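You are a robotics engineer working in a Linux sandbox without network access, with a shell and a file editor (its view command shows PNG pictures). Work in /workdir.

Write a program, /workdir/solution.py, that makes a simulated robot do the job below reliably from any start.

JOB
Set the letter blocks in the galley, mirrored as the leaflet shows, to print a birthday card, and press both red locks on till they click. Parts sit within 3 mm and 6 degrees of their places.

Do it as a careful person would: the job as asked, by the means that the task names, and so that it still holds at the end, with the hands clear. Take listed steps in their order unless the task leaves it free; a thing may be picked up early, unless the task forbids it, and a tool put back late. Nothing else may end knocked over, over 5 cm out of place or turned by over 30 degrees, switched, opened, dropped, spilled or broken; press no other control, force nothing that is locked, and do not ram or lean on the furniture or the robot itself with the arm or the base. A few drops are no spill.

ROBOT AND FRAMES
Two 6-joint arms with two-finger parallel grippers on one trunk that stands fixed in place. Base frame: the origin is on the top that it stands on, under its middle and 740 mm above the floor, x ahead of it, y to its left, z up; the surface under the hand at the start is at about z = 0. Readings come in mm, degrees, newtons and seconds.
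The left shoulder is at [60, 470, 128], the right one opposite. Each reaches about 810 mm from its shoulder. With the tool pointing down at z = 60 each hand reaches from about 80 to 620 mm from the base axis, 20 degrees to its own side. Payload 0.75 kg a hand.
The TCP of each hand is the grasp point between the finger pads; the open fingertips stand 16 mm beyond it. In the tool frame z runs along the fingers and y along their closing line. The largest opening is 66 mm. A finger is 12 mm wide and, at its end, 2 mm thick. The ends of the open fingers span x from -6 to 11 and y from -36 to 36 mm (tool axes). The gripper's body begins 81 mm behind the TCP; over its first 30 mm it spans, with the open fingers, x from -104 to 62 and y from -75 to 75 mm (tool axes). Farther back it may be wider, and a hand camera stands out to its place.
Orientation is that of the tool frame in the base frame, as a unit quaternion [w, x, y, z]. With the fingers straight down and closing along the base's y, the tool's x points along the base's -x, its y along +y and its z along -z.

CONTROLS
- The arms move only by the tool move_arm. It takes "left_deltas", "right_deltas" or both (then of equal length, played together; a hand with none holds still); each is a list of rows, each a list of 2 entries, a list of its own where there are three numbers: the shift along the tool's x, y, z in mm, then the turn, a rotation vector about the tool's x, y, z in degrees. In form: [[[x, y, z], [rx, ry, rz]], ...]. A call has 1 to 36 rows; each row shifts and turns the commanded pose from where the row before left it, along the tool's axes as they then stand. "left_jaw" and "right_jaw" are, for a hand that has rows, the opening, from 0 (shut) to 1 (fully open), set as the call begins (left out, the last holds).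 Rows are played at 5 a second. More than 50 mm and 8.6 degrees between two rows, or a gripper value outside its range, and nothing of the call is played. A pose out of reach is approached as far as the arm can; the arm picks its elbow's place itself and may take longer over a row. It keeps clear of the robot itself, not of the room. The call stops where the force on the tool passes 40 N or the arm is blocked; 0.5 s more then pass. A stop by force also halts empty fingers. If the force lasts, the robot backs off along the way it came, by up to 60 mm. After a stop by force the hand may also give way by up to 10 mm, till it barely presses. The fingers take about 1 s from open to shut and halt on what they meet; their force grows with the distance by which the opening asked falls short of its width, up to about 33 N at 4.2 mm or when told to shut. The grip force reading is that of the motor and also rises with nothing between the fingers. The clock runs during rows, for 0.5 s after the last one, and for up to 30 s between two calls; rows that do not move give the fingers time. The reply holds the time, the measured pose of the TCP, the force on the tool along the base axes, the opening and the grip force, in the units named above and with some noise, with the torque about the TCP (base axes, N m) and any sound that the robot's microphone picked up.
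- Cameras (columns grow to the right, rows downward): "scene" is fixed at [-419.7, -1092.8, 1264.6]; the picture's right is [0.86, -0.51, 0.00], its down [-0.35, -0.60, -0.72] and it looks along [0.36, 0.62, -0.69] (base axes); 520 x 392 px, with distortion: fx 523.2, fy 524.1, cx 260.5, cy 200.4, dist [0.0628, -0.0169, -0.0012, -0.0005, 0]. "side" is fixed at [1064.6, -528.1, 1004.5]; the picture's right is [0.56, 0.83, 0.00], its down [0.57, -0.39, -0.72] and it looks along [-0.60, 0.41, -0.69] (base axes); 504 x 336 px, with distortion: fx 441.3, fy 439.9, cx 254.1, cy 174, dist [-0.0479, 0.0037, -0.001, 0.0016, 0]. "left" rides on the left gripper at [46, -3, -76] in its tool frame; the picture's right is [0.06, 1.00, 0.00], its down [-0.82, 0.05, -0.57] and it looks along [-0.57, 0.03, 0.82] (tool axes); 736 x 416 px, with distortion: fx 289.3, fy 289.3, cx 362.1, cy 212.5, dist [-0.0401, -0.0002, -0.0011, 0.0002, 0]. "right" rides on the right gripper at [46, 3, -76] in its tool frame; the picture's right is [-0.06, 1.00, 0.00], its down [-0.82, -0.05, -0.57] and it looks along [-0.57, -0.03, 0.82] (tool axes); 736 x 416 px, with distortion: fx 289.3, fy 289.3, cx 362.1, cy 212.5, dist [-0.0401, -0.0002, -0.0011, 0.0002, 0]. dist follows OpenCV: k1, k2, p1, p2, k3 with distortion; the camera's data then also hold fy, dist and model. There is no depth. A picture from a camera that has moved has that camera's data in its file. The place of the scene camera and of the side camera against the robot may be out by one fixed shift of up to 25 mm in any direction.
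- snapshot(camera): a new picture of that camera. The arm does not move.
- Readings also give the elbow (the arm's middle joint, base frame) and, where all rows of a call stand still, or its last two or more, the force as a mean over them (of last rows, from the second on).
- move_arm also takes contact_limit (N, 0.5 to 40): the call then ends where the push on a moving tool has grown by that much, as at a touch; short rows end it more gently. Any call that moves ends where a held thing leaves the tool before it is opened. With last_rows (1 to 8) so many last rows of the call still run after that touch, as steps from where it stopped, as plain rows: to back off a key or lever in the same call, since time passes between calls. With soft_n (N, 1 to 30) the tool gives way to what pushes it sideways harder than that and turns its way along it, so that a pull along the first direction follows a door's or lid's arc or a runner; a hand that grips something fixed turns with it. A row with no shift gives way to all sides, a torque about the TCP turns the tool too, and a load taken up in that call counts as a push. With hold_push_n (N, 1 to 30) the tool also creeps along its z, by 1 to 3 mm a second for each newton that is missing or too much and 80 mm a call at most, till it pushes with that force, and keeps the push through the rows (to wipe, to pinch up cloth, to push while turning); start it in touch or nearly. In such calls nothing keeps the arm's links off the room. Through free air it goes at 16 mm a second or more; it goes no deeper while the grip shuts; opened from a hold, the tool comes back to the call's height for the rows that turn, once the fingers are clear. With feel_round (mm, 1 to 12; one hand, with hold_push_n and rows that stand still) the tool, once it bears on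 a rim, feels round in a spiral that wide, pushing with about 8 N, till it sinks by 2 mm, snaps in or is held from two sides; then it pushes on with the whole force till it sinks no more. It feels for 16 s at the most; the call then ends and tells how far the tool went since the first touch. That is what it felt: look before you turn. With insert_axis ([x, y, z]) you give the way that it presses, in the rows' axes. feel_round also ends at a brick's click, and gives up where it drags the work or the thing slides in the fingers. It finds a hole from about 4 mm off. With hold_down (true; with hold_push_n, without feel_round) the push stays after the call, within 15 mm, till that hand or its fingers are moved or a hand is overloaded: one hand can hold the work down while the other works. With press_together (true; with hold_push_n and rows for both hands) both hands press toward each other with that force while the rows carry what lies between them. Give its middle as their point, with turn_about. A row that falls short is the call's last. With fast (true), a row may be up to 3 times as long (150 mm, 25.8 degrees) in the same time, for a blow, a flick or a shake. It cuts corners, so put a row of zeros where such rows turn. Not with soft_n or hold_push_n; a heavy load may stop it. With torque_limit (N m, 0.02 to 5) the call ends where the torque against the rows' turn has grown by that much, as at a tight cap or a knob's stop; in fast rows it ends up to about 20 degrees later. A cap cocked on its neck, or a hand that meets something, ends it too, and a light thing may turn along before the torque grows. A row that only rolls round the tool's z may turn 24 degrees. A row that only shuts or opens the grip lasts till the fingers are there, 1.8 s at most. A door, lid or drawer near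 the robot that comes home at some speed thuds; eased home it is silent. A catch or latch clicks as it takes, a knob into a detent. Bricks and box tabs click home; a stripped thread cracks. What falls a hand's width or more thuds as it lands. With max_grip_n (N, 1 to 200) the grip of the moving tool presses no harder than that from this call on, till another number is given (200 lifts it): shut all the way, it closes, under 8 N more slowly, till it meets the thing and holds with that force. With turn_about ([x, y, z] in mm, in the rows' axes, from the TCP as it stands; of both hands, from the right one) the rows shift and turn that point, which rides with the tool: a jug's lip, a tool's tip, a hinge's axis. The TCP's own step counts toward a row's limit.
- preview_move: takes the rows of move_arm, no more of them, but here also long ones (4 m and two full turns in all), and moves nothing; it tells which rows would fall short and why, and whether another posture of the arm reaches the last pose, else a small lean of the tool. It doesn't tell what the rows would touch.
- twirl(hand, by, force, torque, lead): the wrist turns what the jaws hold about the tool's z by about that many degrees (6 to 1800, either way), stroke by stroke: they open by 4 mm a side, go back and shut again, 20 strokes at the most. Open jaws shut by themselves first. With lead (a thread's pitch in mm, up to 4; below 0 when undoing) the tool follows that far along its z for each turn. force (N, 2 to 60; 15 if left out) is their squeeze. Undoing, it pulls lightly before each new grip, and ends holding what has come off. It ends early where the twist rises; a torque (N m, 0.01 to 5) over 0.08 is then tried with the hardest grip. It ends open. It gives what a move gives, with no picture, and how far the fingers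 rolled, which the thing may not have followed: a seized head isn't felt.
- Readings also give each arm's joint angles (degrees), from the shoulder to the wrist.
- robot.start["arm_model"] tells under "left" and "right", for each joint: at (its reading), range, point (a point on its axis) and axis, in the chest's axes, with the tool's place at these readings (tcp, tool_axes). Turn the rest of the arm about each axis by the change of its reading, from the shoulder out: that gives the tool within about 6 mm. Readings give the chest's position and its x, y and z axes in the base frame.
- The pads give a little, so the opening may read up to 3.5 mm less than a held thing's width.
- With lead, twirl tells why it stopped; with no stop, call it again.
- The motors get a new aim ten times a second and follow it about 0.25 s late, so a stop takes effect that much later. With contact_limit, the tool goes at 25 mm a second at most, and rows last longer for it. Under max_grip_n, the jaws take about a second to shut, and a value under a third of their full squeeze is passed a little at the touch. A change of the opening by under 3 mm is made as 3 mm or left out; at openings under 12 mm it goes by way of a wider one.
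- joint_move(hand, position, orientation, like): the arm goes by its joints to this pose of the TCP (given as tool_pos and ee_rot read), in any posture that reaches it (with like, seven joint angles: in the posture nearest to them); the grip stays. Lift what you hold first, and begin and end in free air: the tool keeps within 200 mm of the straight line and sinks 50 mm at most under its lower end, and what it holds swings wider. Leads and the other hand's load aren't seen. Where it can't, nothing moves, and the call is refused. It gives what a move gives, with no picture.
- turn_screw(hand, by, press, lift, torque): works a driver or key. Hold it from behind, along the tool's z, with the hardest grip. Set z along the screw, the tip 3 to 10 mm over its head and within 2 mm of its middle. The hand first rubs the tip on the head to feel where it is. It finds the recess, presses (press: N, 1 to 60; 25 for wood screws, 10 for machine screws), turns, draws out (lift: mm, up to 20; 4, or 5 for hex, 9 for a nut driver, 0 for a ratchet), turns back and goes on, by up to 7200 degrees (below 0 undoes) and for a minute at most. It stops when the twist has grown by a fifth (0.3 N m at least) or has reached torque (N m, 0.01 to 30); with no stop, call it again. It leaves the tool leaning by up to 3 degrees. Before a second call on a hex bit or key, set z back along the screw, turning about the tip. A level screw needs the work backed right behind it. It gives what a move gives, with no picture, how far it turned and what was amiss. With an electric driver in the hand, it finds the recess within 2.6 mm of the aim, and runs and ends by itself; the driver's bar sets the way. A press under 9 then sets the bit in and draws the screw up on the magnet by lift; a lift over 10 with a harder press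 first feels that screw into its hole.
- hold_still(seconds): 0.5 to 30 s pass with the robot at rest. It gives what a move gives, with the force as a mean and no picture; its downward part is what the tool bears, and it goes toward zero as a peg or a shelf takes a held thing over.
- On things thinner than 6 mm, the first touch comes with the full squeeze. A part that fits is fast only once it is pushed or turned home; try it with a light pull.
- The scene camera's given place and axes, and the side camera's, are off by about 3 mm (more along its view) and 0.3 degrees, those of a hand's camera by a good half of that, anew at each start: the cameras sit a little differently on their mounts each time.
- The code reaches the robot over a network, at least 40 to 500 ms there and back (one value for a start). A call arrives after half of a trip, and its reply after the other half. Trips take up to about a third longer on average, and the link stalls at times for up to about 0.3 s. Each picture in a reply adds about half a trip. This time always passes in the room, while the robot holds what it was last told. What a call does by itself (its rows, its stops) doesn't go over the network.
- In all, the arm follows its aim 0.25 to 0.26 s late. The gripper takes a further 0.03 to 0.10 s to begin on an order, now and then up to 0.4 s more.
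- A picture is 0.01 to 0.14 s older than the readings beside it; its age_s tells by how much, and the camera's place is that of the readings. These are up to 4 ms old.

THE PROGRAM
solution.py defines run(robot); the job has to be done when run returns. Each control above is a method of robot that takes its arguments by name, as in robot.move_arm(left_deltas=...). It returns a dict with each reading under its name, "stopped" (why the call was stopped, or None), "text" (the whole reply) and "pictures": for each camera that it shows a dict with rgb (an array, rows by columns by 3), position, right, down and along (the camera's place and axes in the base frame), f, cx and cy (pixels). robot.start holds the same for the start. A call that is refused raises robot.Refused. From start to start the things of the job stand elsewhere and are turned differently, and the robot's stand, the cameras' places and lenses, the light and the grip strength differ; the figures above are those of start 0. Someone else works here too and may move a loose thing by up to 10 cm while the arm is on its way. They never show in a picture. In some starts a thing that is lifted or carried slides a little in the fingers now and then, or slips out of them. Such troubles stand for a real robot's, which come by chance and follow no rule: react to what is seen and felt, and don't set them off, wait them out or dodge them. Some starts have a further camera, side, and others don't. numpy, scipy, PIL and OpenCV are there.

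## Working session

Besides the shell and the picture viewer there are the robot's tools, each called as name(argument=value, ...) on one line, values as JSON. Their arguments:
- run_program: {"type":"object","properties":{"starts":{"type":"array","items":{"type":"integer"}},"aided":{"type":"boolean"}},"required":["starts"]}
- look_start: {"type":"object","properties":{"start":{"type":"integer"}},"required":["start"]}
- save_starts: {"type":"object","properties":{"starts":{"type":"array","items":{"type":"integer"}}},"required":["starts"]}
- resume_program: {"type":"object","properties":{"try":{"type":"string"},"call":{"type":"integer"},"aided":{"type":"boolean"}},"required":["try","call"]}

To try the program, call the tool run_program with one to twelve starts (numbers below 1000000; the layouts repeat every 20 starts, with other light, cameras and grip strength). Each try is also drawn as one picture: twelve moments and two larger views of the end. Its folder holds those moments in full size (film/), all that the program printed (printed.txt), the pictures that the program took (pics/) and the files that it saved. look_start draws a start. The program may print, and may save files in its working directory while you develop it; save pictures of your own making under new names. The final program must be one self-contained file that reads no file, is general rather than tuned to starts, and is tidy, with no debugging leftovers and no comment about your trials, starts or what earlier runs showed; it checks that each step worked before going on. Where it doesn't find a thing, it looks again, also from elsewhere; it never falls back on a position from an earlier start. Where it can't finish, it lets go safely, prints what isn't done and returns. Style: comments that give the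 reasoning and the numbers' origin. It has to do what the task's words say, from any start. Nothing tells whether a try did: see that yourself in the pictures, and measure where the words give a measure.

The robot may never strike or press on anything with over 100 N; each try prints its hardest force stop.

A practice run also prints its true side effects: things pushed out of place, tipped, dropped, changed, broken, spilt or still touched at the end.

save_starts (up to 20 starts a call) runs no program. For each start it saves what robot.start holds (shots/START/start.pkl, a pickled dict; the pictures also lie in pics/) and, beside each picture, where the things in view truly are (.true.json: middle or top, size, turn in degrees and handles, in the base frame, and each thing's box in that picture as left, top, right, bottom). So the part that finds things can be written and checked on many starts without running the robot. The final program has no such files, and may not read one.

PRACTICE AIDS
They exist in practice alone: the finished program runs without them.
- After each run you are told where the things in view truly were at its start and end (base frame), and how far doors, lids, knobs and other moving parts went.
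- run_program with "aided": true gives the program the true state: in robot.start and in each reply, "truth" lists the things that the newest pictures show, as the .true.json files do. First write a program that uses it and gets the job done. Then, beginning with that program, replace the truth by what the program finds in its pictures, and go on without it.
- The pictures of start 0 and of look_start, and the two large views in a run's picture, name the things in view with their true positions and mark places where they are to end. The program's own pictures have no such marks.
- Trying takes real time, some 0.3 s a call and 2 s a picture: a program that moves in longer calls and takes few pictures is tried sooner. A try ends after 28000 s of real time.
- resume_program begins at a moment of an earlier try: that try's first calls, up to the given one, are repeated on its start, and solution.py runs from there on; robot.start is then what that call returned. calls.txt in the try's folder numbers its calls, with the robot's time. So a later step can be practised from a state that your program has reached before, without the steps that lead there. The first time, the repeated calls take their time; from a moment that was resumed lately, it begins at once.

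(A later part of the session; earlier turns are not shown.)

View /workdir/v/a.png

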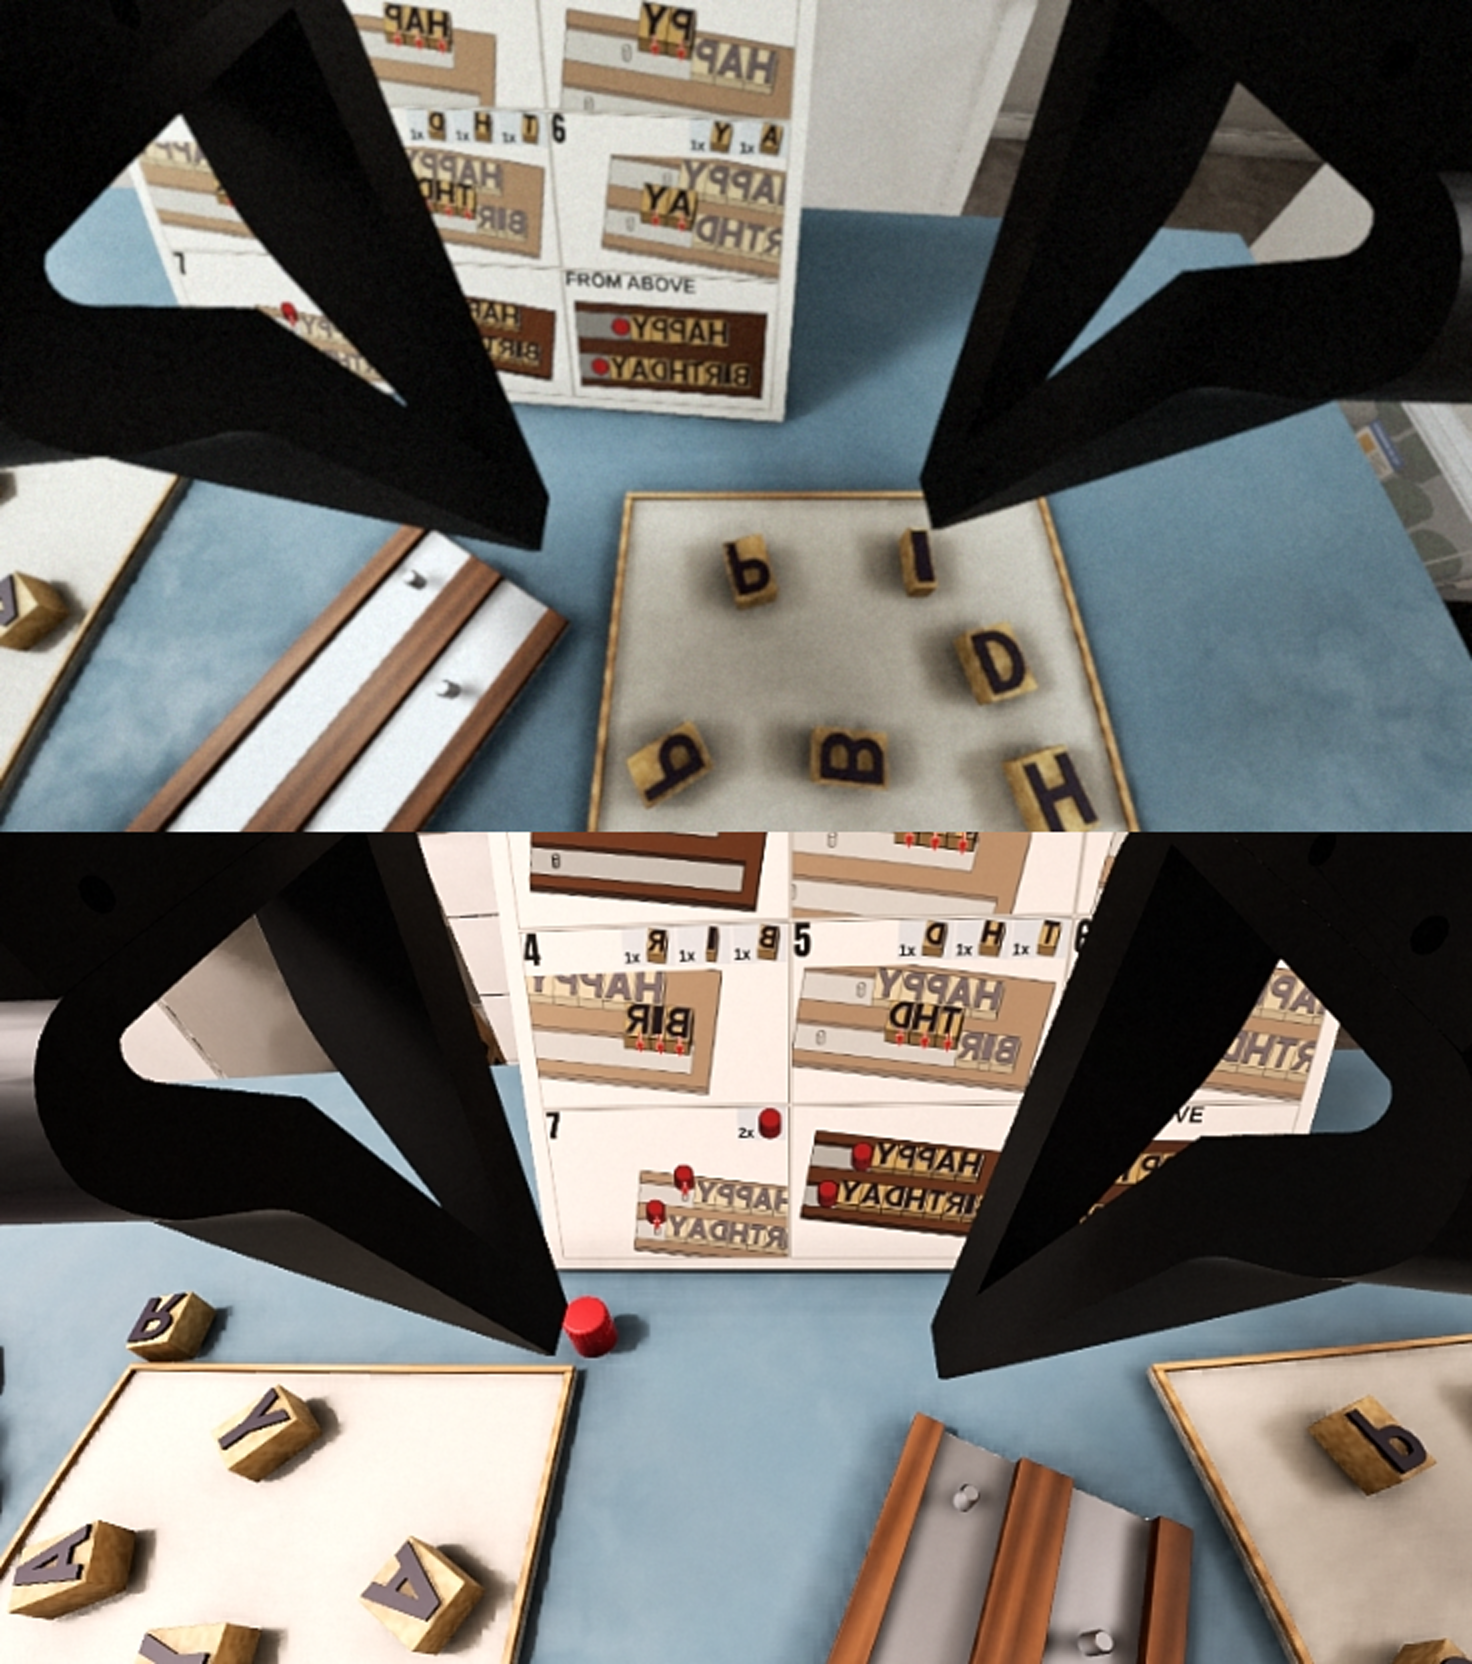

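View /workdir/v/sc0.png

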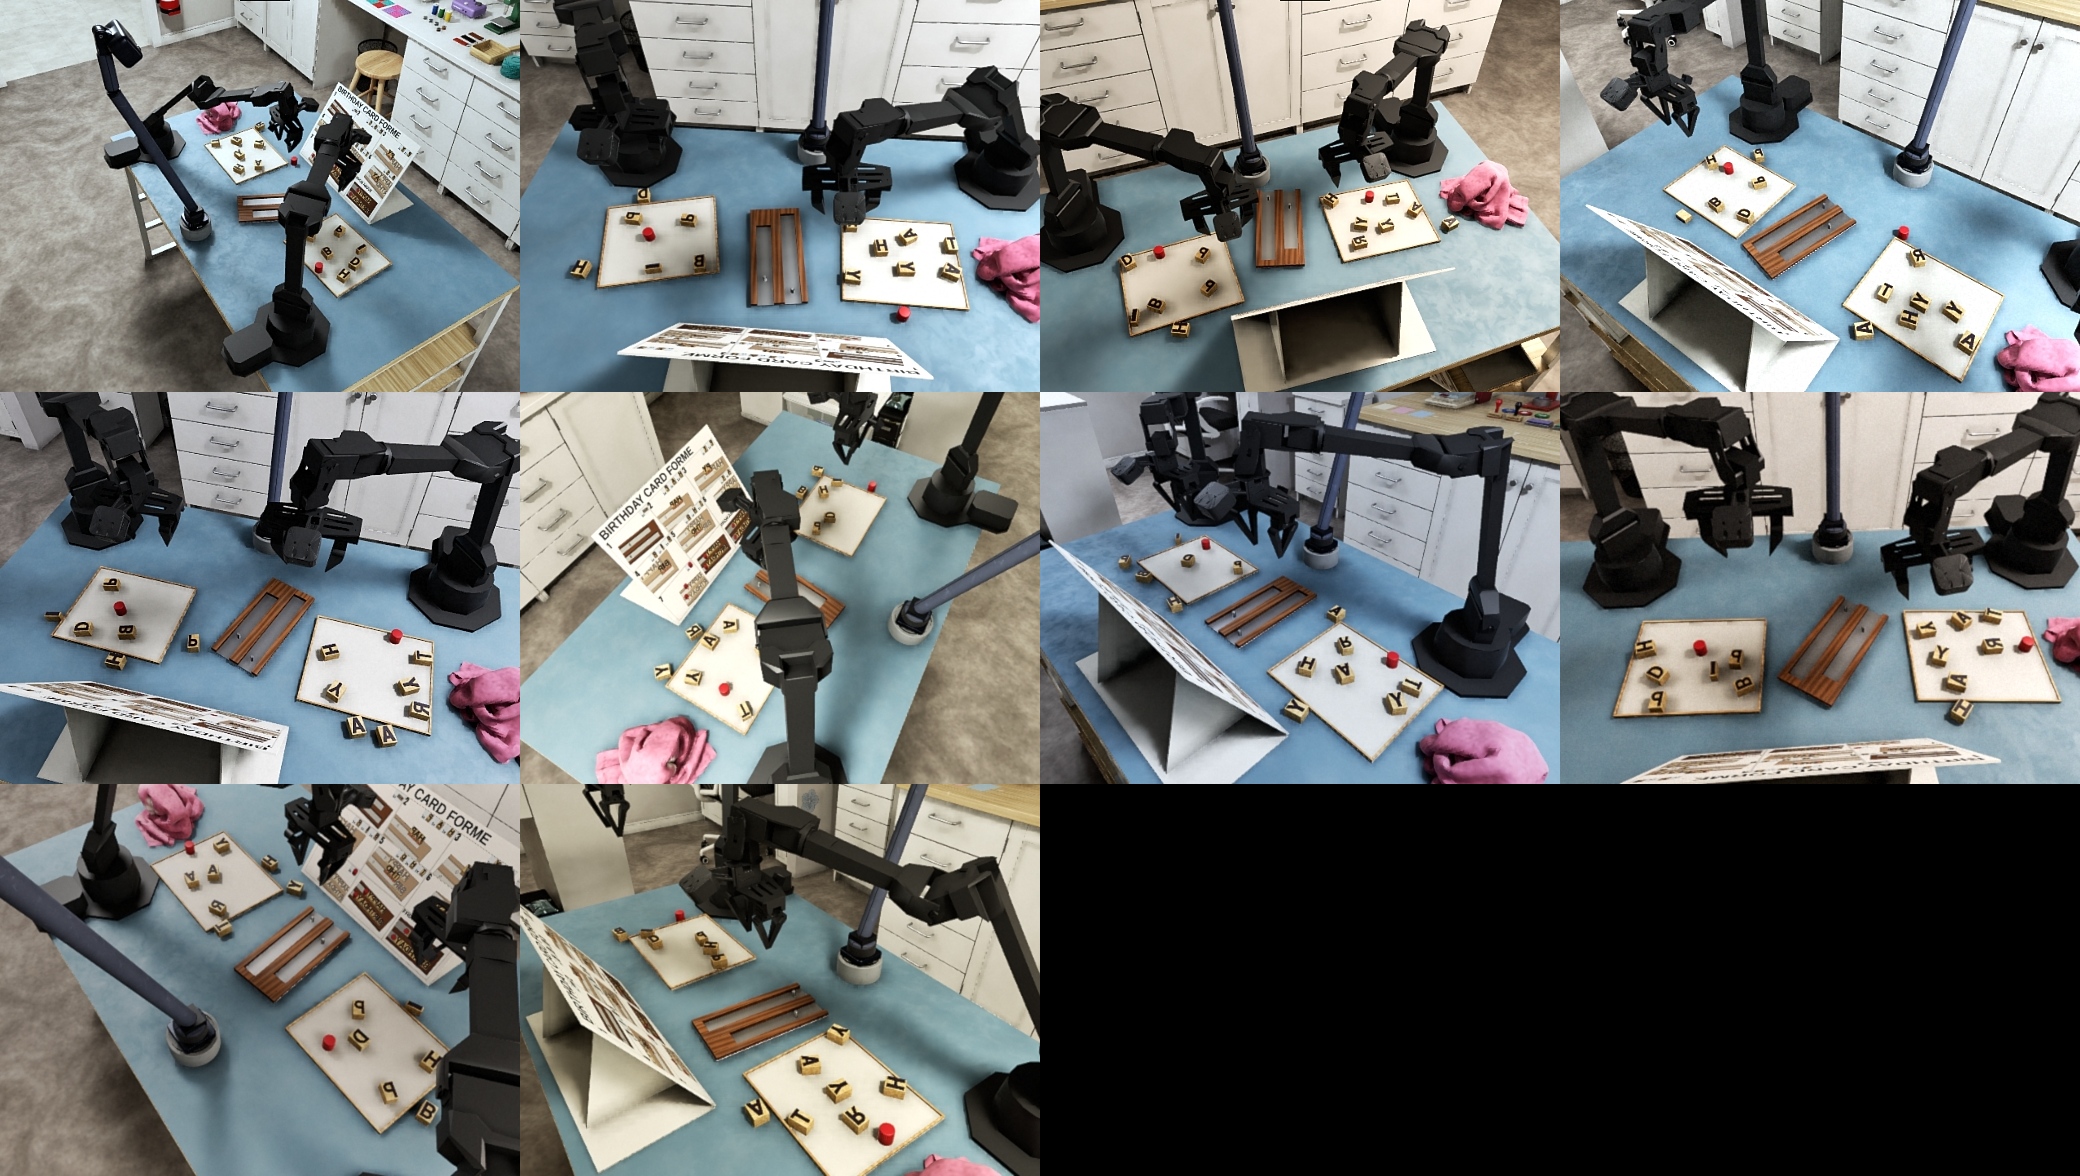

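```bash
cd /workdir; cat > tr.py <<'E'
import json,glob,pickle
def truth(d,n='000'):
    T={}
    for f in sorted(glob.glob(f'{d}/pics/{n}_*.true.json')):
        for t in json.load(open(f))['things']:
            T[(t['name'],tuple(t['centre']))]=t
    return list(T.values())
if __name__=='__main__':
  for i in range(20):
    s=pickle.load(open(f'shots/{i}/start.pkl','rb'))
    print('==',i,list(s['pictures']),s['left_tool_pos'],s['right_tool_pos'],s['chest position'],s['arm_model']['left']['point'][1],s['arm_model']['right']['point'][1])
    print('; '.join(f"{t['name'].replace('letter ','').replace(' block','')} {[int(c) for c in t['centre']]} y{t['yaw']:.0f}"+(f" TILT{t['tilt']} {t['size']} {t['foot_top_z']}" if t['tilt'] else '') for t in truth(f'shots/{i}')))
E
python3 tr.py
```

```text
== 0 ['scene', 'right', 'left', 'side'] [350.8, 29.8, 209.1] [331.1, -254.9, 259.3] [0.1, 0.0, 128.0] [60.0, 470.0, 0.0] [60.0, -470.0, 0.0]
type galley [269, -50, 10] y154; h [257, 177, 17] y24; a [329, 327, 17] y25; p [386, -256, 17] y109; p [290, -224, 17] y-146; y [298, 247, 17] y8; b [298, -309, 17] y178; i [397, -350, 17] y94; r [457, 365, 12] y100; t [254, 355, 17] y-114; h [289, -404, 17] y108; d [346, -386, 17] y107; a [328, 160, 17] y150; y [394, 265, 17] y-132; line lock [455, 114, 13] y52; line lock [243, -343, 18] y150
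== 1 ['scene', 'right', 'left', 'side'] [348.8, 47.4, 209.2] [333.6, -322.8, 299.3] [-0.2, -0.0, 128.0] [60.0, 470.0, 0.0] [60.0, -470.0, 0.0]
type galley [333, -78, 10] y-172; h [304, 157, 17] y97; a [354, 304, 17] y-23; p [268, -427, 17] y178; p [263, -296, 17] y-4; y [354, 208, 17] y4; b [378, -246, 17] y101; i [398, -344, 17] y13; r [243, 92, 17] y92; t [285, 314, 17] y94; h [408, -502, 12] y-96; d [196, -424, 12] y104; a [269, 221, 17] y-146; y [383, 92, 17] y-4; line lock [459, 192, 13] y-24; line lock [311, -378, 18] y132
== 2 ['scene', 'right', 'left', 'side'] [318.2, 154.3, 257.7] [322.6, -141.3, 211.6] [0.1, -0.0, 128.0] [60.0, 470.0, 0.0] [60.0, -470.0, 0.0]
type galley [203, 14, 10] y-17; h [171, 171, 17] y-59; a [275, 369, 17] y-146; p [328, -200, 17] y37; p [231, -193, 17] y44; y [271, 216, 17] y151; b [333, -323, 17] y-39; i [347, -372, 17] y-105; r [326, 187, 17] y177; t [221, 331, 17] y-11; h [408, -283, 12] y156; d [191, -367, 17] y-73; a [345, 435, 12] y11; y [298, 274, 17] y1; line lock [195, 274, 18] y175; line lock [189, -292, 18] y-122
== 3 ['scene', 'right', 'left', 'side'] [395.6, 467.8, 238.6] [407.6, -382.0, 245.2] [0.0, -0.0, 128.0] [60.0, 470.0, 0.0] [60.0, -470.0, 0.0]
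type galley [338, -114, 10] y-14; h [387, 197, 17] y-164; a [362, 310, 17] y87; p [192, -373, 12] y143; p [274, -298, 17] y59; y [318, 261, 17] y173; b [394, -332, 17] y-5; i [462, -376, 6] y-40 TILT90 [12.0, 34.0, 23.0] [0.0, 13.0]; r [244, 142, 17] y138; t [362, 129, 17] y95; h [292, -451, 17] y-30; d [378, -251, 17] y11; a [458, 136, 12] y-137; y [339, 198, 17] y-179; line lock [198, 82, 13] y134; line lock [283, -398, 18] y-179
== 4 ['scene', 'right', 'left', 'side'] [321.7, 148.0, 282.0] [321.3, -146.5, 265.9] [-0.1, 0.1, 128.1] [60.0, 470.0, 0.0] [60.0, -470.0, 0.0]
type galley [271, 59, 10] y162; h [312, 215, 17] y-150; a [462, 349, 12] y114; p [269, -328, 17] y14; p [369, -78, 12] y-71; y [347, 382, 17] y32; b [386, -228, 17] y-162; i [389, -409, 12] y-166; r [395, 406, 17] y179; t [272, 406, 17] y-174; h [457, -219, 12] y1; d [404, -324, 17] y18; a [461, 293, 12] y116; y [399, 244, 17] y-112; line lock [233, 347, 18] y111; line lock [331, -273, 18] y-167
== 5 ['scene', 'right', 'left', 'side'] [335.4, 108.1, 210.6] [293.8, -197.2, 286.8] [-0.2, -0.1, 128.0] [60.0, 470.0, 0.0] [60.0, -470.0, 0.0]
type galley [293, 69, 10] y172; h [284, 242, 17] y-26; a [407, 290, 17] y-90; p [456, -389, 12] y-80; p [346, -167, 17] y-158; y [387, 384, 17] y109; b [456, -280, 12] y0; i [378, -367, 17] y-67; r [458, 286, 12] y162; t [243, 390, 17] y58; h [396, -309, 17] y40; d [332, -224, 17] y118; a [388, 230, 17] y127; y [459, 406, 12] y-43; line lock [308, 371, 18] y-107; line lock [274, -409, 13] y-104
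== 6 ['scene', 'right', 'left', 'side'] [318.8, 152.3, 239.7] [328.5, -126.7, 210.9] [-0.0, 0.2, 127.9] [60.0, 470.0, 0.0] [60.0, -470.0, 0.0]
type galley [263, 64, 10] y-177; h [323, 273, 17] y117; a [284, 335, 17] y-26; p [407, -346, 12] y142; p [207, -108, 17] y144; y [270, 445, 17] y144; b [404, -246, 12] y-148; i [237, -360, 12] y-34; r [225, 286, 17] y-30; t [218, 443, 17] y15; h [407, -89, 12] y-13; d [284, -229, 17] y124; a [157, 200, 12] y93; y [408, 330, 12] y-165; line lock [189, 378, 18] y-95; line lock [201, -268, 18] y-67
== 7 ['scene', 'right', 'left', 'side'] [331.8, 119.0, 210.9] [311.6, -166.0, 286.8] [0.1, 0.2, 128.1] [60.0, 470.0, 0.0] [60.0, -470.0, 0.0]
type galley [298, -17, 10] y-34; h [457, 195, 12] y48; a [252, 252, 17] y123; p [408, -351, 17] y89; p [324, -216, 17] y84; y [274, 172, 17] y9; b [385, -198, 17] y23; i [348, -257, 17] y95; r [323, 294, 17] y-179; t [246, 320, 17] y157; h [288, -396, 17] y-166; d [350, -362, 17] y-31; a [401, 202, 17] y157; y [340, 186, 17] y66; line lock [324, 361, 18] y10; line lock [293, -289, 18] y178
== 8 ['scene', 'right', 'left', 'side'] [341.8, 86.4, 210.4] [350.6, -226.1, 212.1] [-0.1, -0.0, 128.1] [60.0, 470.0, 0.0] [60.0, -470.0, 0.0]
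type galley [289, 60, 10] y-170; h [408, 308, 12] y-172; a [219, 369, 17] y167; p [230, -295, 17] y-23; p [302, -135, 17] y-41; y [343, 427, 17] y-91; b [260, -360, 12] y108; i [397, -196, 12] y-157; r [220, 256, 17] y24; t [199, 202, 12] y89; h [336, -297, 17] y100; d [258, -186, 17] y5; a [274, 359, 17] y-33; y [408, 206, 12] y31; line lock [272, 464, 18] y-128; line lock [206, -158, 18] y146
== 9 ['scene', 'right', 'left', 'side'] [286.8, 18.7, 209.9] [377.3, -390.9, 300.8] [-0.1, 0.1, 128.0] [60.0, 470.0, 0.0] [60.0, -470.0, 0.0]
type galley [278, 15, 10] y-4; h [194, 298, 17] y37; a [279, 177, 17] y61; p [240, -315, 17] y175; p [253, -202, 17] y-103; y [275, 250, 17] y-94; b [397, -457, 12] y-173; i [342, -412, 17] y-128; r [292, 309, 17] y3; t [364, 263, 17] y-160; h [242, -262, 17] y51; d [342, -365, 17] y2; a [409, 206, 12] y-5; y [187, 146, 17] y19; line lock [272, 355, 18] y-14; line lock [232, -458, 13] y-135
== 10 ['scene', 'right', 'left', 'side'] [349.3, 49.9, 232.7] [361.8, -208.2, 211.9] [-0.0, 0.1, 127.7] [60.0, 470.0, 0.0] [60.0, -470.0, 0.0]
type galley [316, -20, 10] y176; h [371, 205, 17] y91; a [393, 378, 17] y-96; p [403, -218, 17] y28; p [291, -174, 17] y-45; y [355, 305, 17] y-106; b [331, -325, 17] y-15; i [253, -308, 17] y164; r [194, 151, 12] y8; t [265, 345, 17] y110; h [395, -354, 17] y13; d [357, -272, 17] y1; a [315, 224, 17] y-118; y [268, 398, 17] y138; line lock [458, 252, 13] y-159; line lock [261, -369, 18] y-82
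== 11 ['scene', 'right', 'left', 'side'] [296.5, 194.5, 292.4] [349.5, -37.5, 209.7] [0.0, 0.1, 127.8] [60.0, 470.0, 0.0] [60.0, -470.0, 0.0]
type galley [326, 90, 10] y8; h [184, 277, 12] y11; a [387, 375, 17] y-108; p [193, -238, 12] y-20; p [262, -52, 17] y92; y [451, 266, 12] y174; b [453, -100, 12] y91; i [244, -247, 17] y86; r [289, 479, 17] y41; t [236, 391, 17] y23; h [287, -118, 17] y10; d [401, -143, 17] y139; a [458, 427, 12] y30; y [305, 393, 17] y-45; line lock [389, 312, 18] y54; line lock [275, -204, 18] y-65
== 12 ['scene', 'right', 'left', 'side'] [350.6, 33.6, 209.6] [321.1, -268.7, 292.9] [0.0, -0.1, 127.9] [60.0, 470.0, 0.0] [60.0, -470.0, 0.0]
type galley [273, 5, 10] y-19; h [318, 248, 17] y-33; a [355, 348, 17] y7; p [194, -398, 17] y17; p [306, -128, 12] y-144; y [404, 286, 12] y23; b [409, -320, 12] y164; i [142, -354, 12] y87; r [275, 328, 17] y-85; t [262, 271, 17] y70; h [262, -298, 17] y63; d [334, -219, 17] y164; a [212, 146, 17] y167; y [408, 349, 12] y-158; line lock [202, 203, 18] y85; line lock [406, -177, 13] y-75
== 13 ['scene', 'right', 'left', 'side'] [337.8, 100.5, 210.4] [260.6, -121.4, 211.6] [0.1, -0.1, 128.1] [60.0, 470.0, 0.0] [60.0, -470.0, 0.0]
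type galley [284, 26, 10] y-136; h [388, 318, 17] y-46; a [335, 232, 17] y125; p [385, -180, 17] y-106; p [288, -159, 17] y-85; y [340, 401, 17] y24; b [326, -226, 17] y46; i [365, -356, 17] y74; r [258, 271, 17] y-24; t [398, 194, 17] y-46; h [234, -310, 17] y3; d [265, -252, 17] y70; a [251, 385, 17] y-125; y [266, 220, 17] y111; line lock [392, 247, 18] y87; line lock [459, -315, 13] y118
== 14 ['scene', 'right', 'left', 'side'] [324.5, 138.3, 209.9] [327.9, -127.4, 210.1] [0.1, 0.0, 128.2] [60.0, 470.0, 0.0] [60.0, -470.0, 0.0]
type galley [344, 17, 10] y-87; h [331, 333, 17] y-17; a [391, 396, 17] y-95; p [457, -145, 12] y43; p [307, -161, 17] y-176; y [242, 161, 12] y-157; b [389, -155, 17] y-74; i [453, -207, 12] y-18; r [235, 389, 17] y-5; t [199, 216, 12] y175; h [268, -281, 17] y160; d [279, -365, 17] y-99; a [309, 274, 17] y-81; y [386, 300, 17] y82; line lock [232, 276, 18] y-46; line lock [201, -288, 13] y5
== 15 ['scene', 'right', 'left', 'side'] [322.9, 143.2, 211.2] [324.9, -137.1, 260.1] [-0.0, 0.0, 127.9] [60.0, 470.0, 0.0] [60.0, -470.0, 0.0]
type galley [311, -16, 10] y-177; h [458, 382, 12] y-76; a [370, 401, 17] y21; p [342, -353, 17] y95; p [287, -194, 17] y-70; y [455, 274, 12] y-41; b [458, -171, 12] y128; i [330, -307, 17] y-41; r [262, 252, 17] y154; t [287, 347, 17] y-128; h [260, -248, 17] y-9; d [385, -186, 17] y-10; a [297, 402, 17] y-165; y [449, 199, 12] y3; line lock [273, 194, 18] y86; line lock [240, -348, 18] y-37
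== 16 ['scene', 'right', 'left', 'side'] [337.9, 103.0, 237.1] [305.6, -176.5, 271.3] [-0.1, 0.1, 127.9] [60.0, 470.0, 0.0] [60.0, -470.0, 0.0]
type galley [321, 6, 10] y1; h [335, 145, 17] y-33; a [278, 192, 17] y79; p [368, -330, 17] y-179; p [349, -214, 17] y-7; y [301, 242, 17] y-175; b [458, -229, 12] y-29; i [296, -259, 17] y-140; r [325, 328, 17] y-85; t [263, 295, 17] y-63; h [273, -311, 17] y-170; d [416, -285, 17] y-4; a [380, 286, 17] y26; y [460, 204, 12] y102; line lock [246, 145, 18] y-28; line lock [456, -396, 13] y-109
== 17 ['scene', 'right', 'left', 'side'] [347.2, 58.5, 209.8] [290.7, -200.5, 275.4] [-0.0, 0.0, 128.2] [60.0, 470.0, 0.0] [60.0, -470.0, 0.0]
type galley [223, -28, 10] y-12; h [173, 152, 12] y102; a [354, 197, 17] y27; p [222, -367, 17] y86; p [215, -155, 17] y-9; y [191, 256, 17] y-9; b [332, -279, 17] y-164; i [221, -321, 17] y122; r [217, 340, 17] y96; t [294, 242, 17] y-40; h [357, -172, 17] y-8; d [242, -408, 12] y77; a [407, 365, 12] y35; y [241, 248, 17] y168; line lock [408, 252, 13] y33; line lock [140, -335, 13] y-129
== 18 ['scene', 'right', 'left', 'side'] [337.2, 103.6, 210.8] [316.7, -156.0, 250.4] [-0.0, -0.1, 127.9] [60.0, 470.0, 0.0] [60.0, -470.0, 0.0]
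type galley [312, -12, 10] y1; h [274, 397, 17] y-156; a [263, 236, 17] y42; p [356, -270, 17] y-113; p [295, -185, 17] y-52; y [409, 398, 17] y-121; b [364, -345, 17] y-4; i [284, -407, 12] y96; r [332, 352, 17] y-116; t [271, 343, 17] y1; h [267, -290, 17] y-90; d [458, -296, 12] y115; a [393, 300, 17] y92; y [325, 283, 17] y137; line lock [456, 325, 13] y-176; line lock [262, -355, 18] y-104
== 19 ['scene', 'right', 'left', 'side'] [335.9, 108.6, 242.4] [330.4, -120.5, 211.1] [0.1, 0.1, 127.9] [60.0, 470.0, 0.0] [60.0, -470.0, 0.0]
type galley [340, -9, 10] y-21; h [324, 375, 17] y-48; a [393, 271, 17] y178; p [192, -290, 12] y-179; p [285, -202, 17] y-135; y [279, 312, 17] y1; b [378, -156, 17] y50; i [286, -343, 17] y-141; r [266, 200, 17] y-84; t [459, 311, 12] y61; h [374, -252, 17] y-101; d [325, -260, 17] y91; a [458, 363, 12] y23; y [394, 384, 17] y160; line lock [274, 257, 18] y86; line lock [455, -249, 13] y99
```

View /workdir/v/sc1.png

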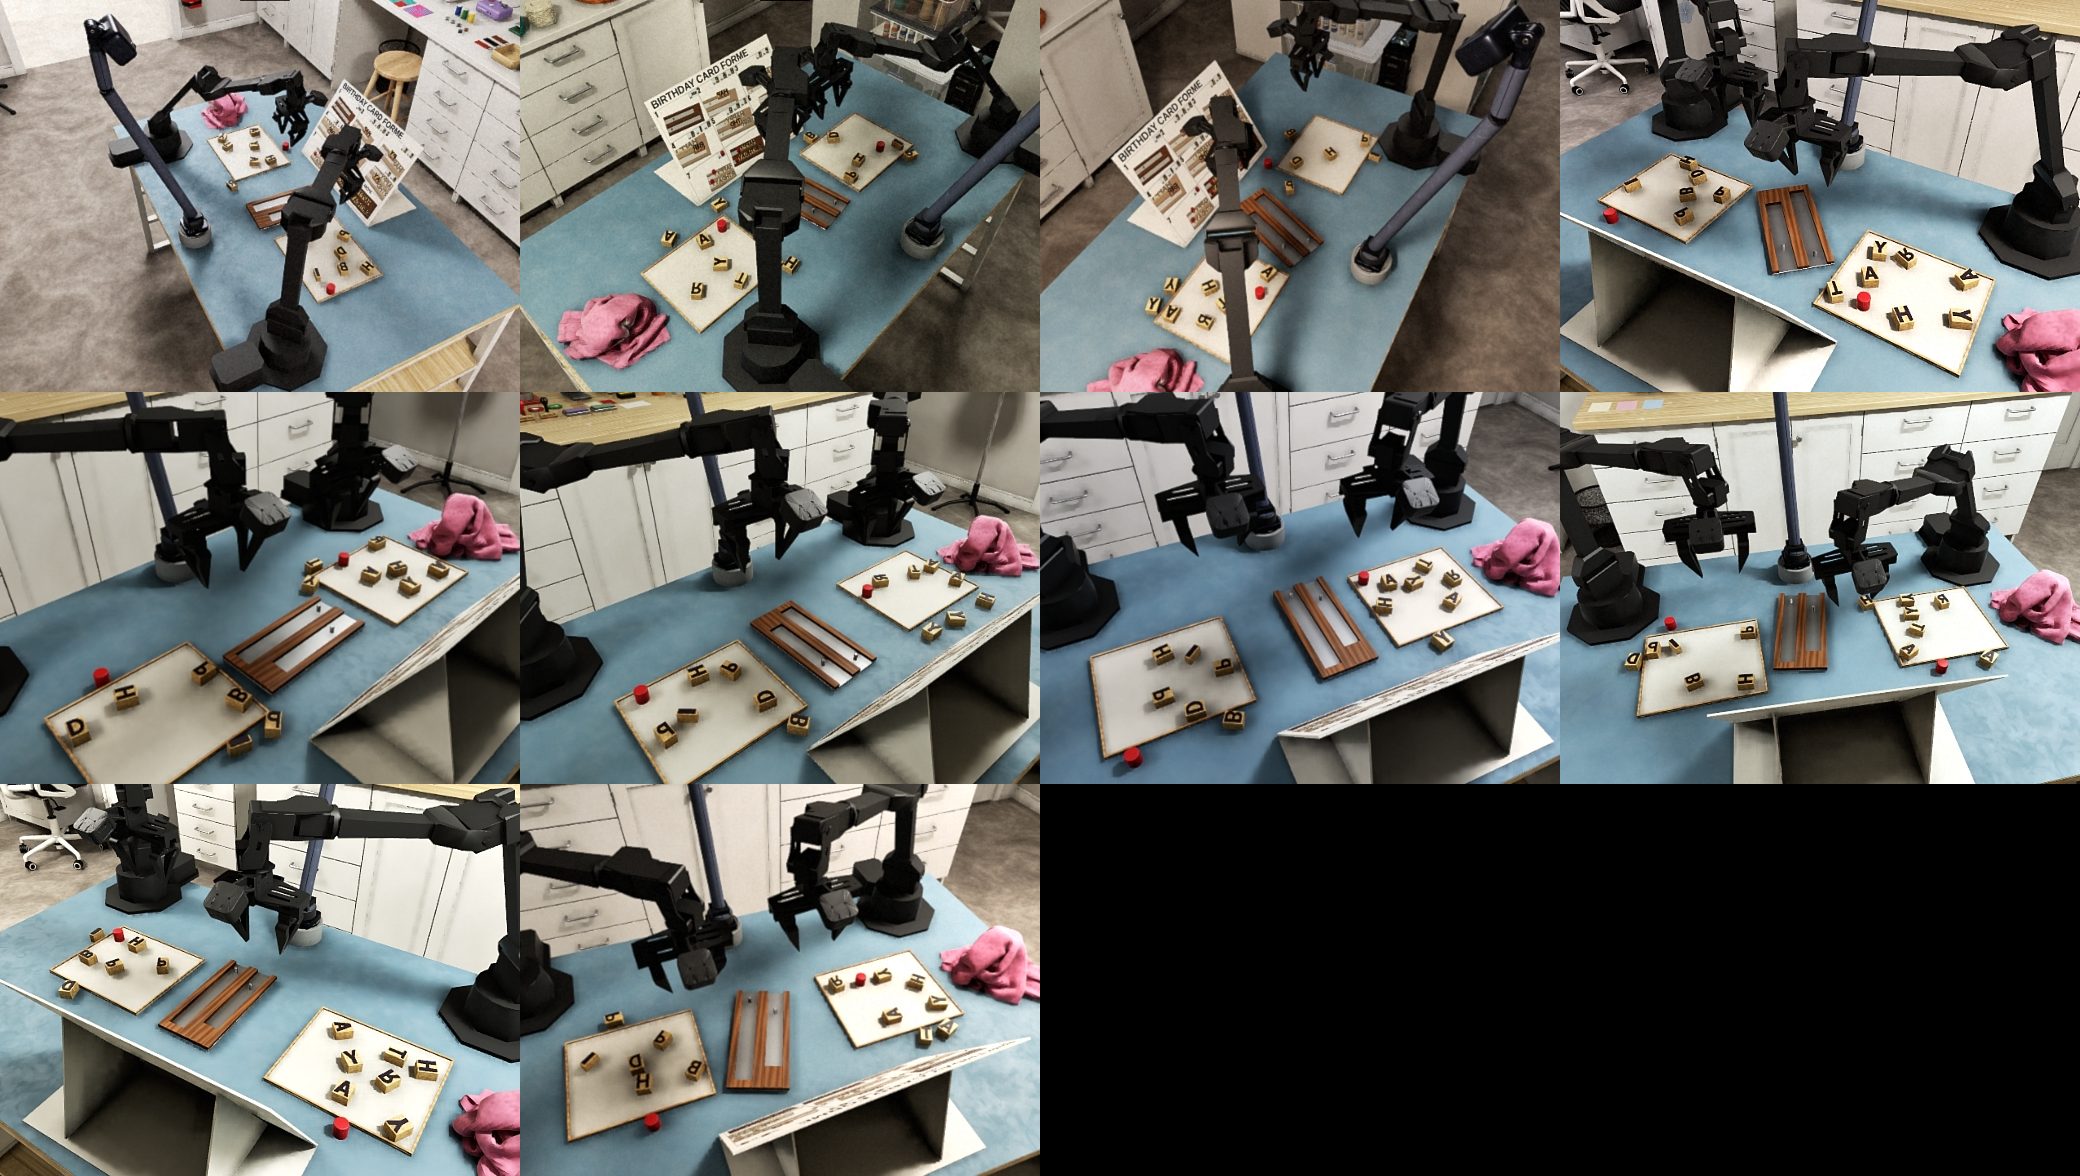

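look_start(start=3)

```text
time: 0.0
left_tool_pos: [395.6, 467.8, 238.6]
left_ee_rot: [-0.01, 0.0, 1.0, 0.001]
left_wrist_force: [-0.7, -0.1, 0.3]
left_wrist_torque: [0.02, 0.01, 0.0]
left_gripper_width: 65.9
left_finger_force: 0.1
left_joint angles: [0.3, -3.8, 0.0, 92.5, -0.1, 92.5, 0.3]
left_elbow: [99.9, 470.0, 431.1]
right_tool_pos: [407.6, -382.0, 245.2]
right_ee_rot: [-0.01, 0.001, 1.0, -0.003]
right_wrist_force: [0.9, 0.2, -0.5]
right_wrist_torque: [0.02, -0.03, -0.01]
right_gripper_width: 65.9
right_finger_force: 0.0
right_joint angles: [14.2, 0.7, 0.0, 85.9, -0.1, 94.6, 14.2]
right_elbow: [121.2, -454.1, 426.9]
chest position: [0.0, -0.0, 128.0]
chest axes: [[1.0, -0.0004, 0.0], [0.0004, 1.0, 0.0], [0.0, 0.0, 1.0]]
pictures: runs/002_start3/pics/000_scene.png, runs/002_start3/pics/000_right.png, runs/002_start3/pics/000_left.png, runs/002_start3/pics/000_side.png
```

```bash
cd /workdir; cat > solution.py <<'E'
import numpy as np, time, pickle
from scipy.spatial.transform import Rotation as Rot
def rq(q): return Rot.from_quat([q[1],q[2],q[3],q[0]]).as_matrix()
DOWN=np.diag([-1.,1,-1])
def Rz(a): return Rot.from_euler('z',a,degrees=True).as_matrix()
def Ry(a): return Rot.from_euler('y',a,degrees=True).as_matrix()
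def run(robot):
    print([a for a in dir(robot) if not a.startswith('__')])
    s=robot.start
    cmd={h:[np.array(s[h+'_tool_pos']),rq(s[h+'_ee_rot'])] for h in('left','right')}
    def go(h,p,R,jaw=None,hold=0,**kw):
        p0,R0=cmd[h]; p=np.array(p,float)
        rv=Rot.from_matrix(R0.T@R).as_rotvec(degrees=True)
        n=max(1,int(np.ceil(max(np.linalg.norm(p-p0)/30,np.linalg.norm(rv)/8))))
        rows=[];Rc=R0
        for i in range(n):
            rows.append([(Rc.T@(p-p0)/n).tolist(),(rv/n).tolist()]); Rc=Rc@Rot.from_rotvec(rv/n,degrees=True).as_matrix()
        rows+=[[[0,0,0],[0,0,0]]]*hold
        a={h+'_deltas':rows}
        if jaw is not None:a[h+'_jaw']=jaw
        t=time.time();r=robot.move_arm(**a,**kw);cmd[h]=[p,R]
        e=Rot.from_matrix(rq(r[h+'_ee_rot'])@R.T).as_rotvec(degrees=True)
        print('go',h,p,'err',np.round(r[h+'_tool_pos']-p,1),np.round(e,1),'F',r[h+'_wrist_force'],r['stopped'],'t',r['time'],list(r['pictures']),round(time.time()-t,2))
        return r
    def snap(c):
        t=time.time();r=robot.snapshot(camera=c);print('snap',c,r['time'],time.time()-t);return r
    r=go('left',[300,250,200],DOWN); print(r['text']); print(r.keys())
    r=go('right',[300,-100,150],DOWN,hold=2)
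    r=snap('right');print(r['text']);print(r.get('truth'))
    r=go('right',[350,-100,250],Ry(-25)@DOWN,hold=2);snap('right')
    r=go('right',[330,-60,220],Ry(-45)@DOWN,hold=2);snap('right')
    r=go('right',[269,-50,150],DOWN,hold=2);snap('right')
    r=go('right',[269,-50,80],Rz(-26)@DOWN,hold=2);snap('right')
    r=go('right',[320,-70,60],Rz(-26)@DOWN,hold=2);snap('right')
    r=go('right',[220,-25,60],Rz(-26)@DOWN,hold=2);snap('right')
    r=go('right',[269,-50,100],Rz(64)@DOWN,hold=2);snap('right')
    r=go('right',[269,-50,100],Rz(154)@DOWN,hold=2);snap('right')
    r=go('right',[269,-50,100],Rz(64)@DOWN,hold=2)
    r=go('right',[269,-50,100],Rz(-26)@DOWN,hold=2,jaw=0.5);snap('right')
    for d in [1,1,1,1,1,1,1,1,-1,-1,-1,-1,-1,-1,-1,-1]:
        go('right',cmd['right'][0]+[d,0,0],cmd['right'][1])
    for d in [1,1,1,1,1,1,1,1,-1,-1,-1,-1,-1,-1,-1,-1]:
        go('right',cmd['right'][0]+[0,d,0],cmd['right'][1])
    for d in [1,1,1,1,1,1,1,1,-1,-1,-1,-1,-1,-1,-1,-1]:
        go('right',cmd['right'][0]+[0,0,d],cmd['right'][1])
    r=go('right',[269,-50,100],Rz(-26)@DOWN,hold=5,jaw=0.);snap('right')
    print(robot.preview_move(right_deltas=[[[-200,300,0],[0,0,0]]]))
    print(robot.preview_move(right_deltas=[[[-20,30,0],[0,0,0]]]))
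    snap('scene')
E
```

```text
(no output)
```

run_program(starts=[0], aided=true)

```text
start 0: the program crashed; ended at 5 s after 3 calls; force stops 0; side effects: none; picture: runs/003_start0/film.png
truly, at the start (base frame, mm): type galley middle [269.0, -50.0, 10.0], turned 154.0 degrees; letter h block middle [257.0, 177.0, 17.0], turned 24.0 degrees; letter a block middle [329.0, 327.0, 17.0], turned 25.0 degrees; letter p block middle [386.0, -256.0, 17.0], turned 109.0 degrees; letter p block middle [290.0, -224.0, 17.0], turned -146.0 degrees; letter y block middle [298.0, 247.0, 17.0], turned 8.0 degrees; letter b block middle [298.0, -309.0, 17.0], turned 178.0 degrees; letter i block middle [397.0, -350.0, 17.0], turned 94.0 degrees; letter r block middle [457.0, 365.0, 12.0], turned 100.0 degrees; letter t block middle [254.0, 355.0, 17.0], turned -114.0 degrees; letter h block middle [289.0, -404.0, 17.0], turned 108.0 degrees; letter d block middle [346.0, -386.0, 17.0], turned 107.0 degrees; letter a block middle [328.0, 160.0, 17.0], turned 150.0 degrees; letter y block middle [394.0, 265.0, 17.0], turned -132.0 degrees; line lock middle [455.0, 114.0, 13.0], turned 52.0 degrees; line lock middle [243.0, -343.0, 18.0], turned 150.0 degrees
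truly, at the end (base frame, mm): type galley middle [269.0, -50.0, 10.0], turned 154.0 degrees; letter h block middle [257.0, 177.0, 17.0], turned 24.0 degrees; letter a block middle [329.0, 327.0, 17.0], turned 25.0 degrees; letter p block middle [386.0, -256.0, 17.0], turned 109.0 degrees; letter p block middle [290.0, -224.0, 17.0], turned -146.0 degrees; letter y block middle [298.0, 247.0, 17.0], turned 8.0 degrees; letter b block middle [298.0, -309.0, 17.0], turned 178.0 degrees; letter i block middle [397.0, -350.0, 17.0], turned 94.0 degrees; letter r block middle [457.0, 365.0, 12.0], turned 100.0 degrees; letter t block middle [254.0, 355.0, 17.0], turned -114.0 degrees; letter h block middle [289.0, -404.0, 17.0], turned 108.0 degrees; letter d block middle [346.0, -386.0, 17.0], turned 107.0 degrees; letter a block middle [328.0, 160.0, 17.0], turned 150.0 degrees; letter y block middle [394.0, 265.0, 17.0], turned -132.0 degrees; line lock middle [455.0, 114.0, 13.0], turned 52.0 degrees; line lock middle [243.0, -343.0, 18.0], turned 150.0 degrees
['Refused', '_answer', '_n', 'start']
go left [300. 250. 200.] err [ 0.6 -1.5 -0.6] [-0.2  0.   0. ] F [6.0, -6.3, 2.5] None t 2.2 [] 1.31
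time: 2.2
left_tool_pos: [300.6, 248.5, 199.4]
left_ee_rot: [0.0, 0.0, 1.0, -0.002]
left_wrist_force: [6.0, -6.3, 2.5]
left_wrist_torque: [0.05, 0.13, 0.15]
left_gripper_width: 66.0
left_finger_force: 0.1
left_joint angles: [42.5, -5.8, 0.0, 102.2, 0.2, 83.5, 42.4]
left_elbow: [81.0, 451.1, 432.8]
right_tool_pos: [331.1, -254.8, 259.2]
right_ee_rot: [-0.008, 0.003, 1.0, -0.006]
right_wrist_force: [2.4, 1.9, 1.9]
right_wrist_torque: [-0.01, 0.1, 0.03]
right_gripper_width: 66.0
right_finger_force: 0.1
right_joint angles: [38.4, -1.5, 0.0, 85.9, 0.0, 96.8, 38.8]
right_elbow: [101.0, -438.2, 429.1]
left joints allow a turn about the tool's z of: [210.0, -130.0]
chest position: [0.1, 0.0, 128.0]
chest axes: [[1.0, 0.0, 0.0], [0.0, 1.0, 0.0], [0.0, 0.0, 1.0]]
dict_keys(['stopped', 'text', 'time', 'left_tool_pos', 'left_ee_rot', 'left_wrist_force', 'left_wrist_torque', 'left_gripper_width', 'left_finger_force', 'left_joint angles', 'left_elbow', 'right_tool_pos', 'right_ee_rot', 'right_wrist_force', 'right_wrist_torque', 'right_gripper_width', 'right_finger_force', 'right_joint angles', 'right_elbow', "left joints allow a turn about the tool's z of", 'chest position', 'chest axes', 'truth', 'pictures'])
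go right [ 300. -100.  150.] err [ 1.3 -3.1 -2.5] [-0.5  0.  -0.1] F [-5.9, -10.8, -2.4] None t 4.5 [] 1.38
Traceback (most recent call last):
  File "solution.py", line 29, in run
    r=snap('right');print(r['text']);print(r.get('truth'))
  File "solution.py", line 26, in snap
    t=time.time();r=robot.snapshot(camera=c);print('snap',c,r['time'],time.time()-t);return r
                                                            ~^^^^^^^^
KeyError: 'time'
```

View /workdir/runs/002_start3/pics/000_side.png

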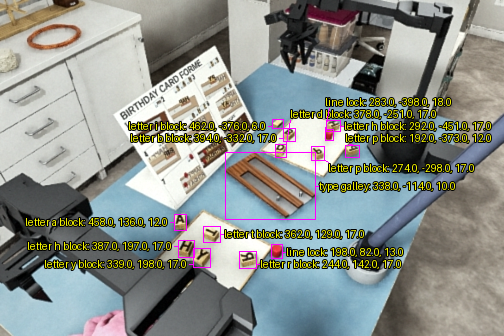

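```bash
cd /workdir; ls -R runs | head -60; sed -i "s/print('snap',c,r\['time'\],time.time()-t)/print('snap',c,list(r),time.time()-t)/; s/print(r.get('truth'))//" solution.py
```

```text
runs:
002_start3
003_start0

runs/002_start3:
pics

runs/002_start3/pics:
000_left.json
000_left.png
000_right.json
000_right.png
000_scene.json
000_scene.png
000_side.json
000_side.png

runs/003_start0:
calls.txt
film
film.png
pics
printed.txt
solution.py

runs/003_start0/film:
00_0s.png
01_0s.png
02_0s.png
03_0s.png
04_0s.png
05_0s.png
06_5s.png
07_5s.png
08_5s.png
09_5s.png
10_5s.png
11_5s.png

runs/003_start0/pics:
000_left.json
000_left.png
000_right.json
000_right.png
000_scene.json
000_scene.png
000_side.json
000_side.png
003_right.json
003_right.png
```

run_program(starts=[0], aided=true)

```text
start 0: the program ran to its end; ended at 68 s after 75 calls; force stops 0; side effects: none; picture: runs/004_start0/film.png
truly, at the start (base frame, mm): type galley middle [269.0, -50.0, 10.0], turned 154.0 degrees; letter h block middle [257.0, 177.0, 17.0], turned 24.0 degrees; letter a block middle [329.0, 327.0, 17.0], turned 25.0 degrees; letter p block middle [386.0, -256.0, 17.0], turned 109.0 degrees; letter p block middle [290.0, -224.0, 17.0], turned -146.0 degrees; letter y block middle [298.0, 247.0, 17.0], turned 8.0 degrees; letter b block middle [298.0, -309.0, 17.0], turned 178.0 degrees; letter i block middle [397.0, -350.0, 17.0], turned 94.0 degrees; letter r block middle [457.0, 365.0, 12.0], turned 100.0 degrees; letter t block middle [254.0, 355.0, 17.0], turned -114.0 degrees; letter h block middle [289.0, -404.0, 17.0], turned 108.0 degrees; letter d block middle [346.0, -386.0, 17.0], turned 107.0 degrees; letter a block middle [328.0, 160.0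, 17.0], turned 150.0 degrees; letter y block middle [394.0, 265.0, 17.0], turned -132.0 degrees; line lock middle [455.0, 114.0, 13.0], turned 52.0 degrees; line lock middle [243.0, -343.0, 18.0], turned 150.0 degrees
truly, at the end (base frame, mm): type galley middle [269.0, -50.0, 10.0], turned 154.0 degrees; letter h block middle [257.0, 177.0, 17.0], turned 24.0 degrees; letter a block middle [329.0, 327.0, 17.0], turned 25.0 degrees; letter p block middle [386.0, -256.0, 17.0], turned 109.0 degrees; letter p block middle [290.0, -224.0, 17.0], turned -146.0 degrees; letter y block middle [298.0, 247.0, 17.0], turned 8.0 degrees; letter b block middle [298.0, -309.0, 17.0], turned 178.0 degrees; letter i block middle [397.0, -350.0, 17.0], turned 94.0 degrees; letter r block middle [457.0, 365.0, 12.0], turned 100.0 degrees; letter t block middle [254.0, 355.0, 17.0], turned -114.0 degrees; letter h block middle [289.0, -404.0, 17.0], turned 108.0 degrees; letter d block middle [346.0, -386.0, 17.0], turned 107.0 degrees; letter a block middle [328.0, 160.0, 17.0], turned 150.0 degrees; letter y block middle [394.0, 265.0, 17.0], turned -132.0 degrees; line lock middle [455.0, 114.0, 13.0], turned 52.0 degrees; line lock middle [243.0, -343.0, 18.0], turned 150.0 degrees
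0, 26.0], 'yaw': 150.0, 'tilt': 0, 'foot_top_z': [5.0, 31.0]}], 'pictures': {}}
{'stopped': None, 'text': 'every row is in reach', 'every row is in reach': '', 'truth': [{'name': 'type galley', 'centre': [269.0, -50.0, 10.0], 'size': [248.0, 120.0, 20.0], 'yaw': 154.0, 'tilt': 0, 'foot_top_z': [0.0, 20.0]}, {'name': 'letter h block', 'centre': [257.0, 177.0, 17.0], 'size': [26.0, 34.0, 23.0], 'yaw': 24.0, 'tilt': 0, 'foot_top_z': [5.0, 28.0]}, {'name': 'letter a block', 'centre': [329.0, 327.0, 17.0], 'size': [28.0, 34.0, 23.0], 'yaw': 25.0, 'tilt': 0, 'foot_top_z': [5.0, 28.0]}, {'name': 'letter p block', 'centre': [386.0, -256.0, 17.0], 'size': [23.0, 34.0, 23.0], 'yaw': 109.0, 'tilt': 0, 'foot_top_z': [5.0, 28.0]}, {'name': 'letter p block', 'centre': [290.0, -224.0, 17.0], 'size': [23.0, 34.0, 23.0], 'yaw': -146.0, 'tilt': 0, 'foot_top_z': [5.0, 28.0]}, {'name': 'letter y block', 'centre': [298.0, 247.0, 17.0], 'size': [27.0, 34.0, 23.0], 'yaw': 8.0, 'tilt': 0, 'foot_top_z': [5.0, 28.0]}, {'name': 'letter b block', 'centre': [298.0, -309.0, 17.0], 'size': [24.0, 34.0, 23.0], 'yaw': 178.0, 'tilt': 0, 'foot_top_z': [5.0, 28.0]}, {'name': 'letter i block', 'centre': [397.0, -350.0, 17.0], 'size': [12.0, 34.0, 23.0], 'yaw': 94.0, 'tilt': 0, 'foot_top_z': [5.0, 28.0]}, {'name': 'letter r block', 'centre': [457.0, 365.0, 12.0], 'size': [24.0, 34.0, 23.0], 'yaw': 100.0, 'tilt': 0, 'foot_top_z': [0.0, 23.0]}, {'name': 'letter t block', 'centre': [254.0, 355.0, 17.0], 'size': [22.0, 34.0, 23.0], 'yaw': -114.0, 'tilt': 0, 'foot_top_z': [5.0, 28.0]}, {'name': 'letter h block', 'centre': [289.0, -404.0, 17.0], 'size': [26.0, 34.0, 23.0], 'yaw': 108.0, 'tilt': 0, 'foot_top_z': [5.0, 28.0]}, {'name': 'letter d block', 'centre': [346.0, -386.0, 17.0], 'size': [25.0, 34.0, 23.0], 'yaw':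 107.0, 'tilt': 0, 'foot_top_z': [5.0, 28.0]}, {'name': 'letter a block', 'centre': [328.0, 160.0, 17.0], 'size': [28.0, 34.0, 23.0], 'yaw': 150.0, 'tilt': 0, 'foot_top_z': [5.0, 28.0]}, {'name': 'letter y block', 'centre': [394.0, 265.0, 17.0], 'size': [27.0, 34.0, 23.0], 'yaw': -132.0, 'tilt': 0, 'foot_top_z': [5.0, 28.0]}, {'name': 'line lock', 'centre': [455.0, 114.0, 13.0], 'size': [24.0, 24.0, 26.0], 'yaw': 52.0, 'tilt': 0, 'foot_top_z': [0.0, 26.0]}, {'name': 'line lock', 'centre': [243.0, -343.0, 18.0], 'size': [24.0, 24.0, 26.0], 'yaw': 150.0, 'tilt': 0, 'foot_top_z': [5.0, 31.0]}], 'pictures': {}}
snap scene ['stopped', 'text', 'taken', 'truth', 'pictures'] 0.4122030735015869
```

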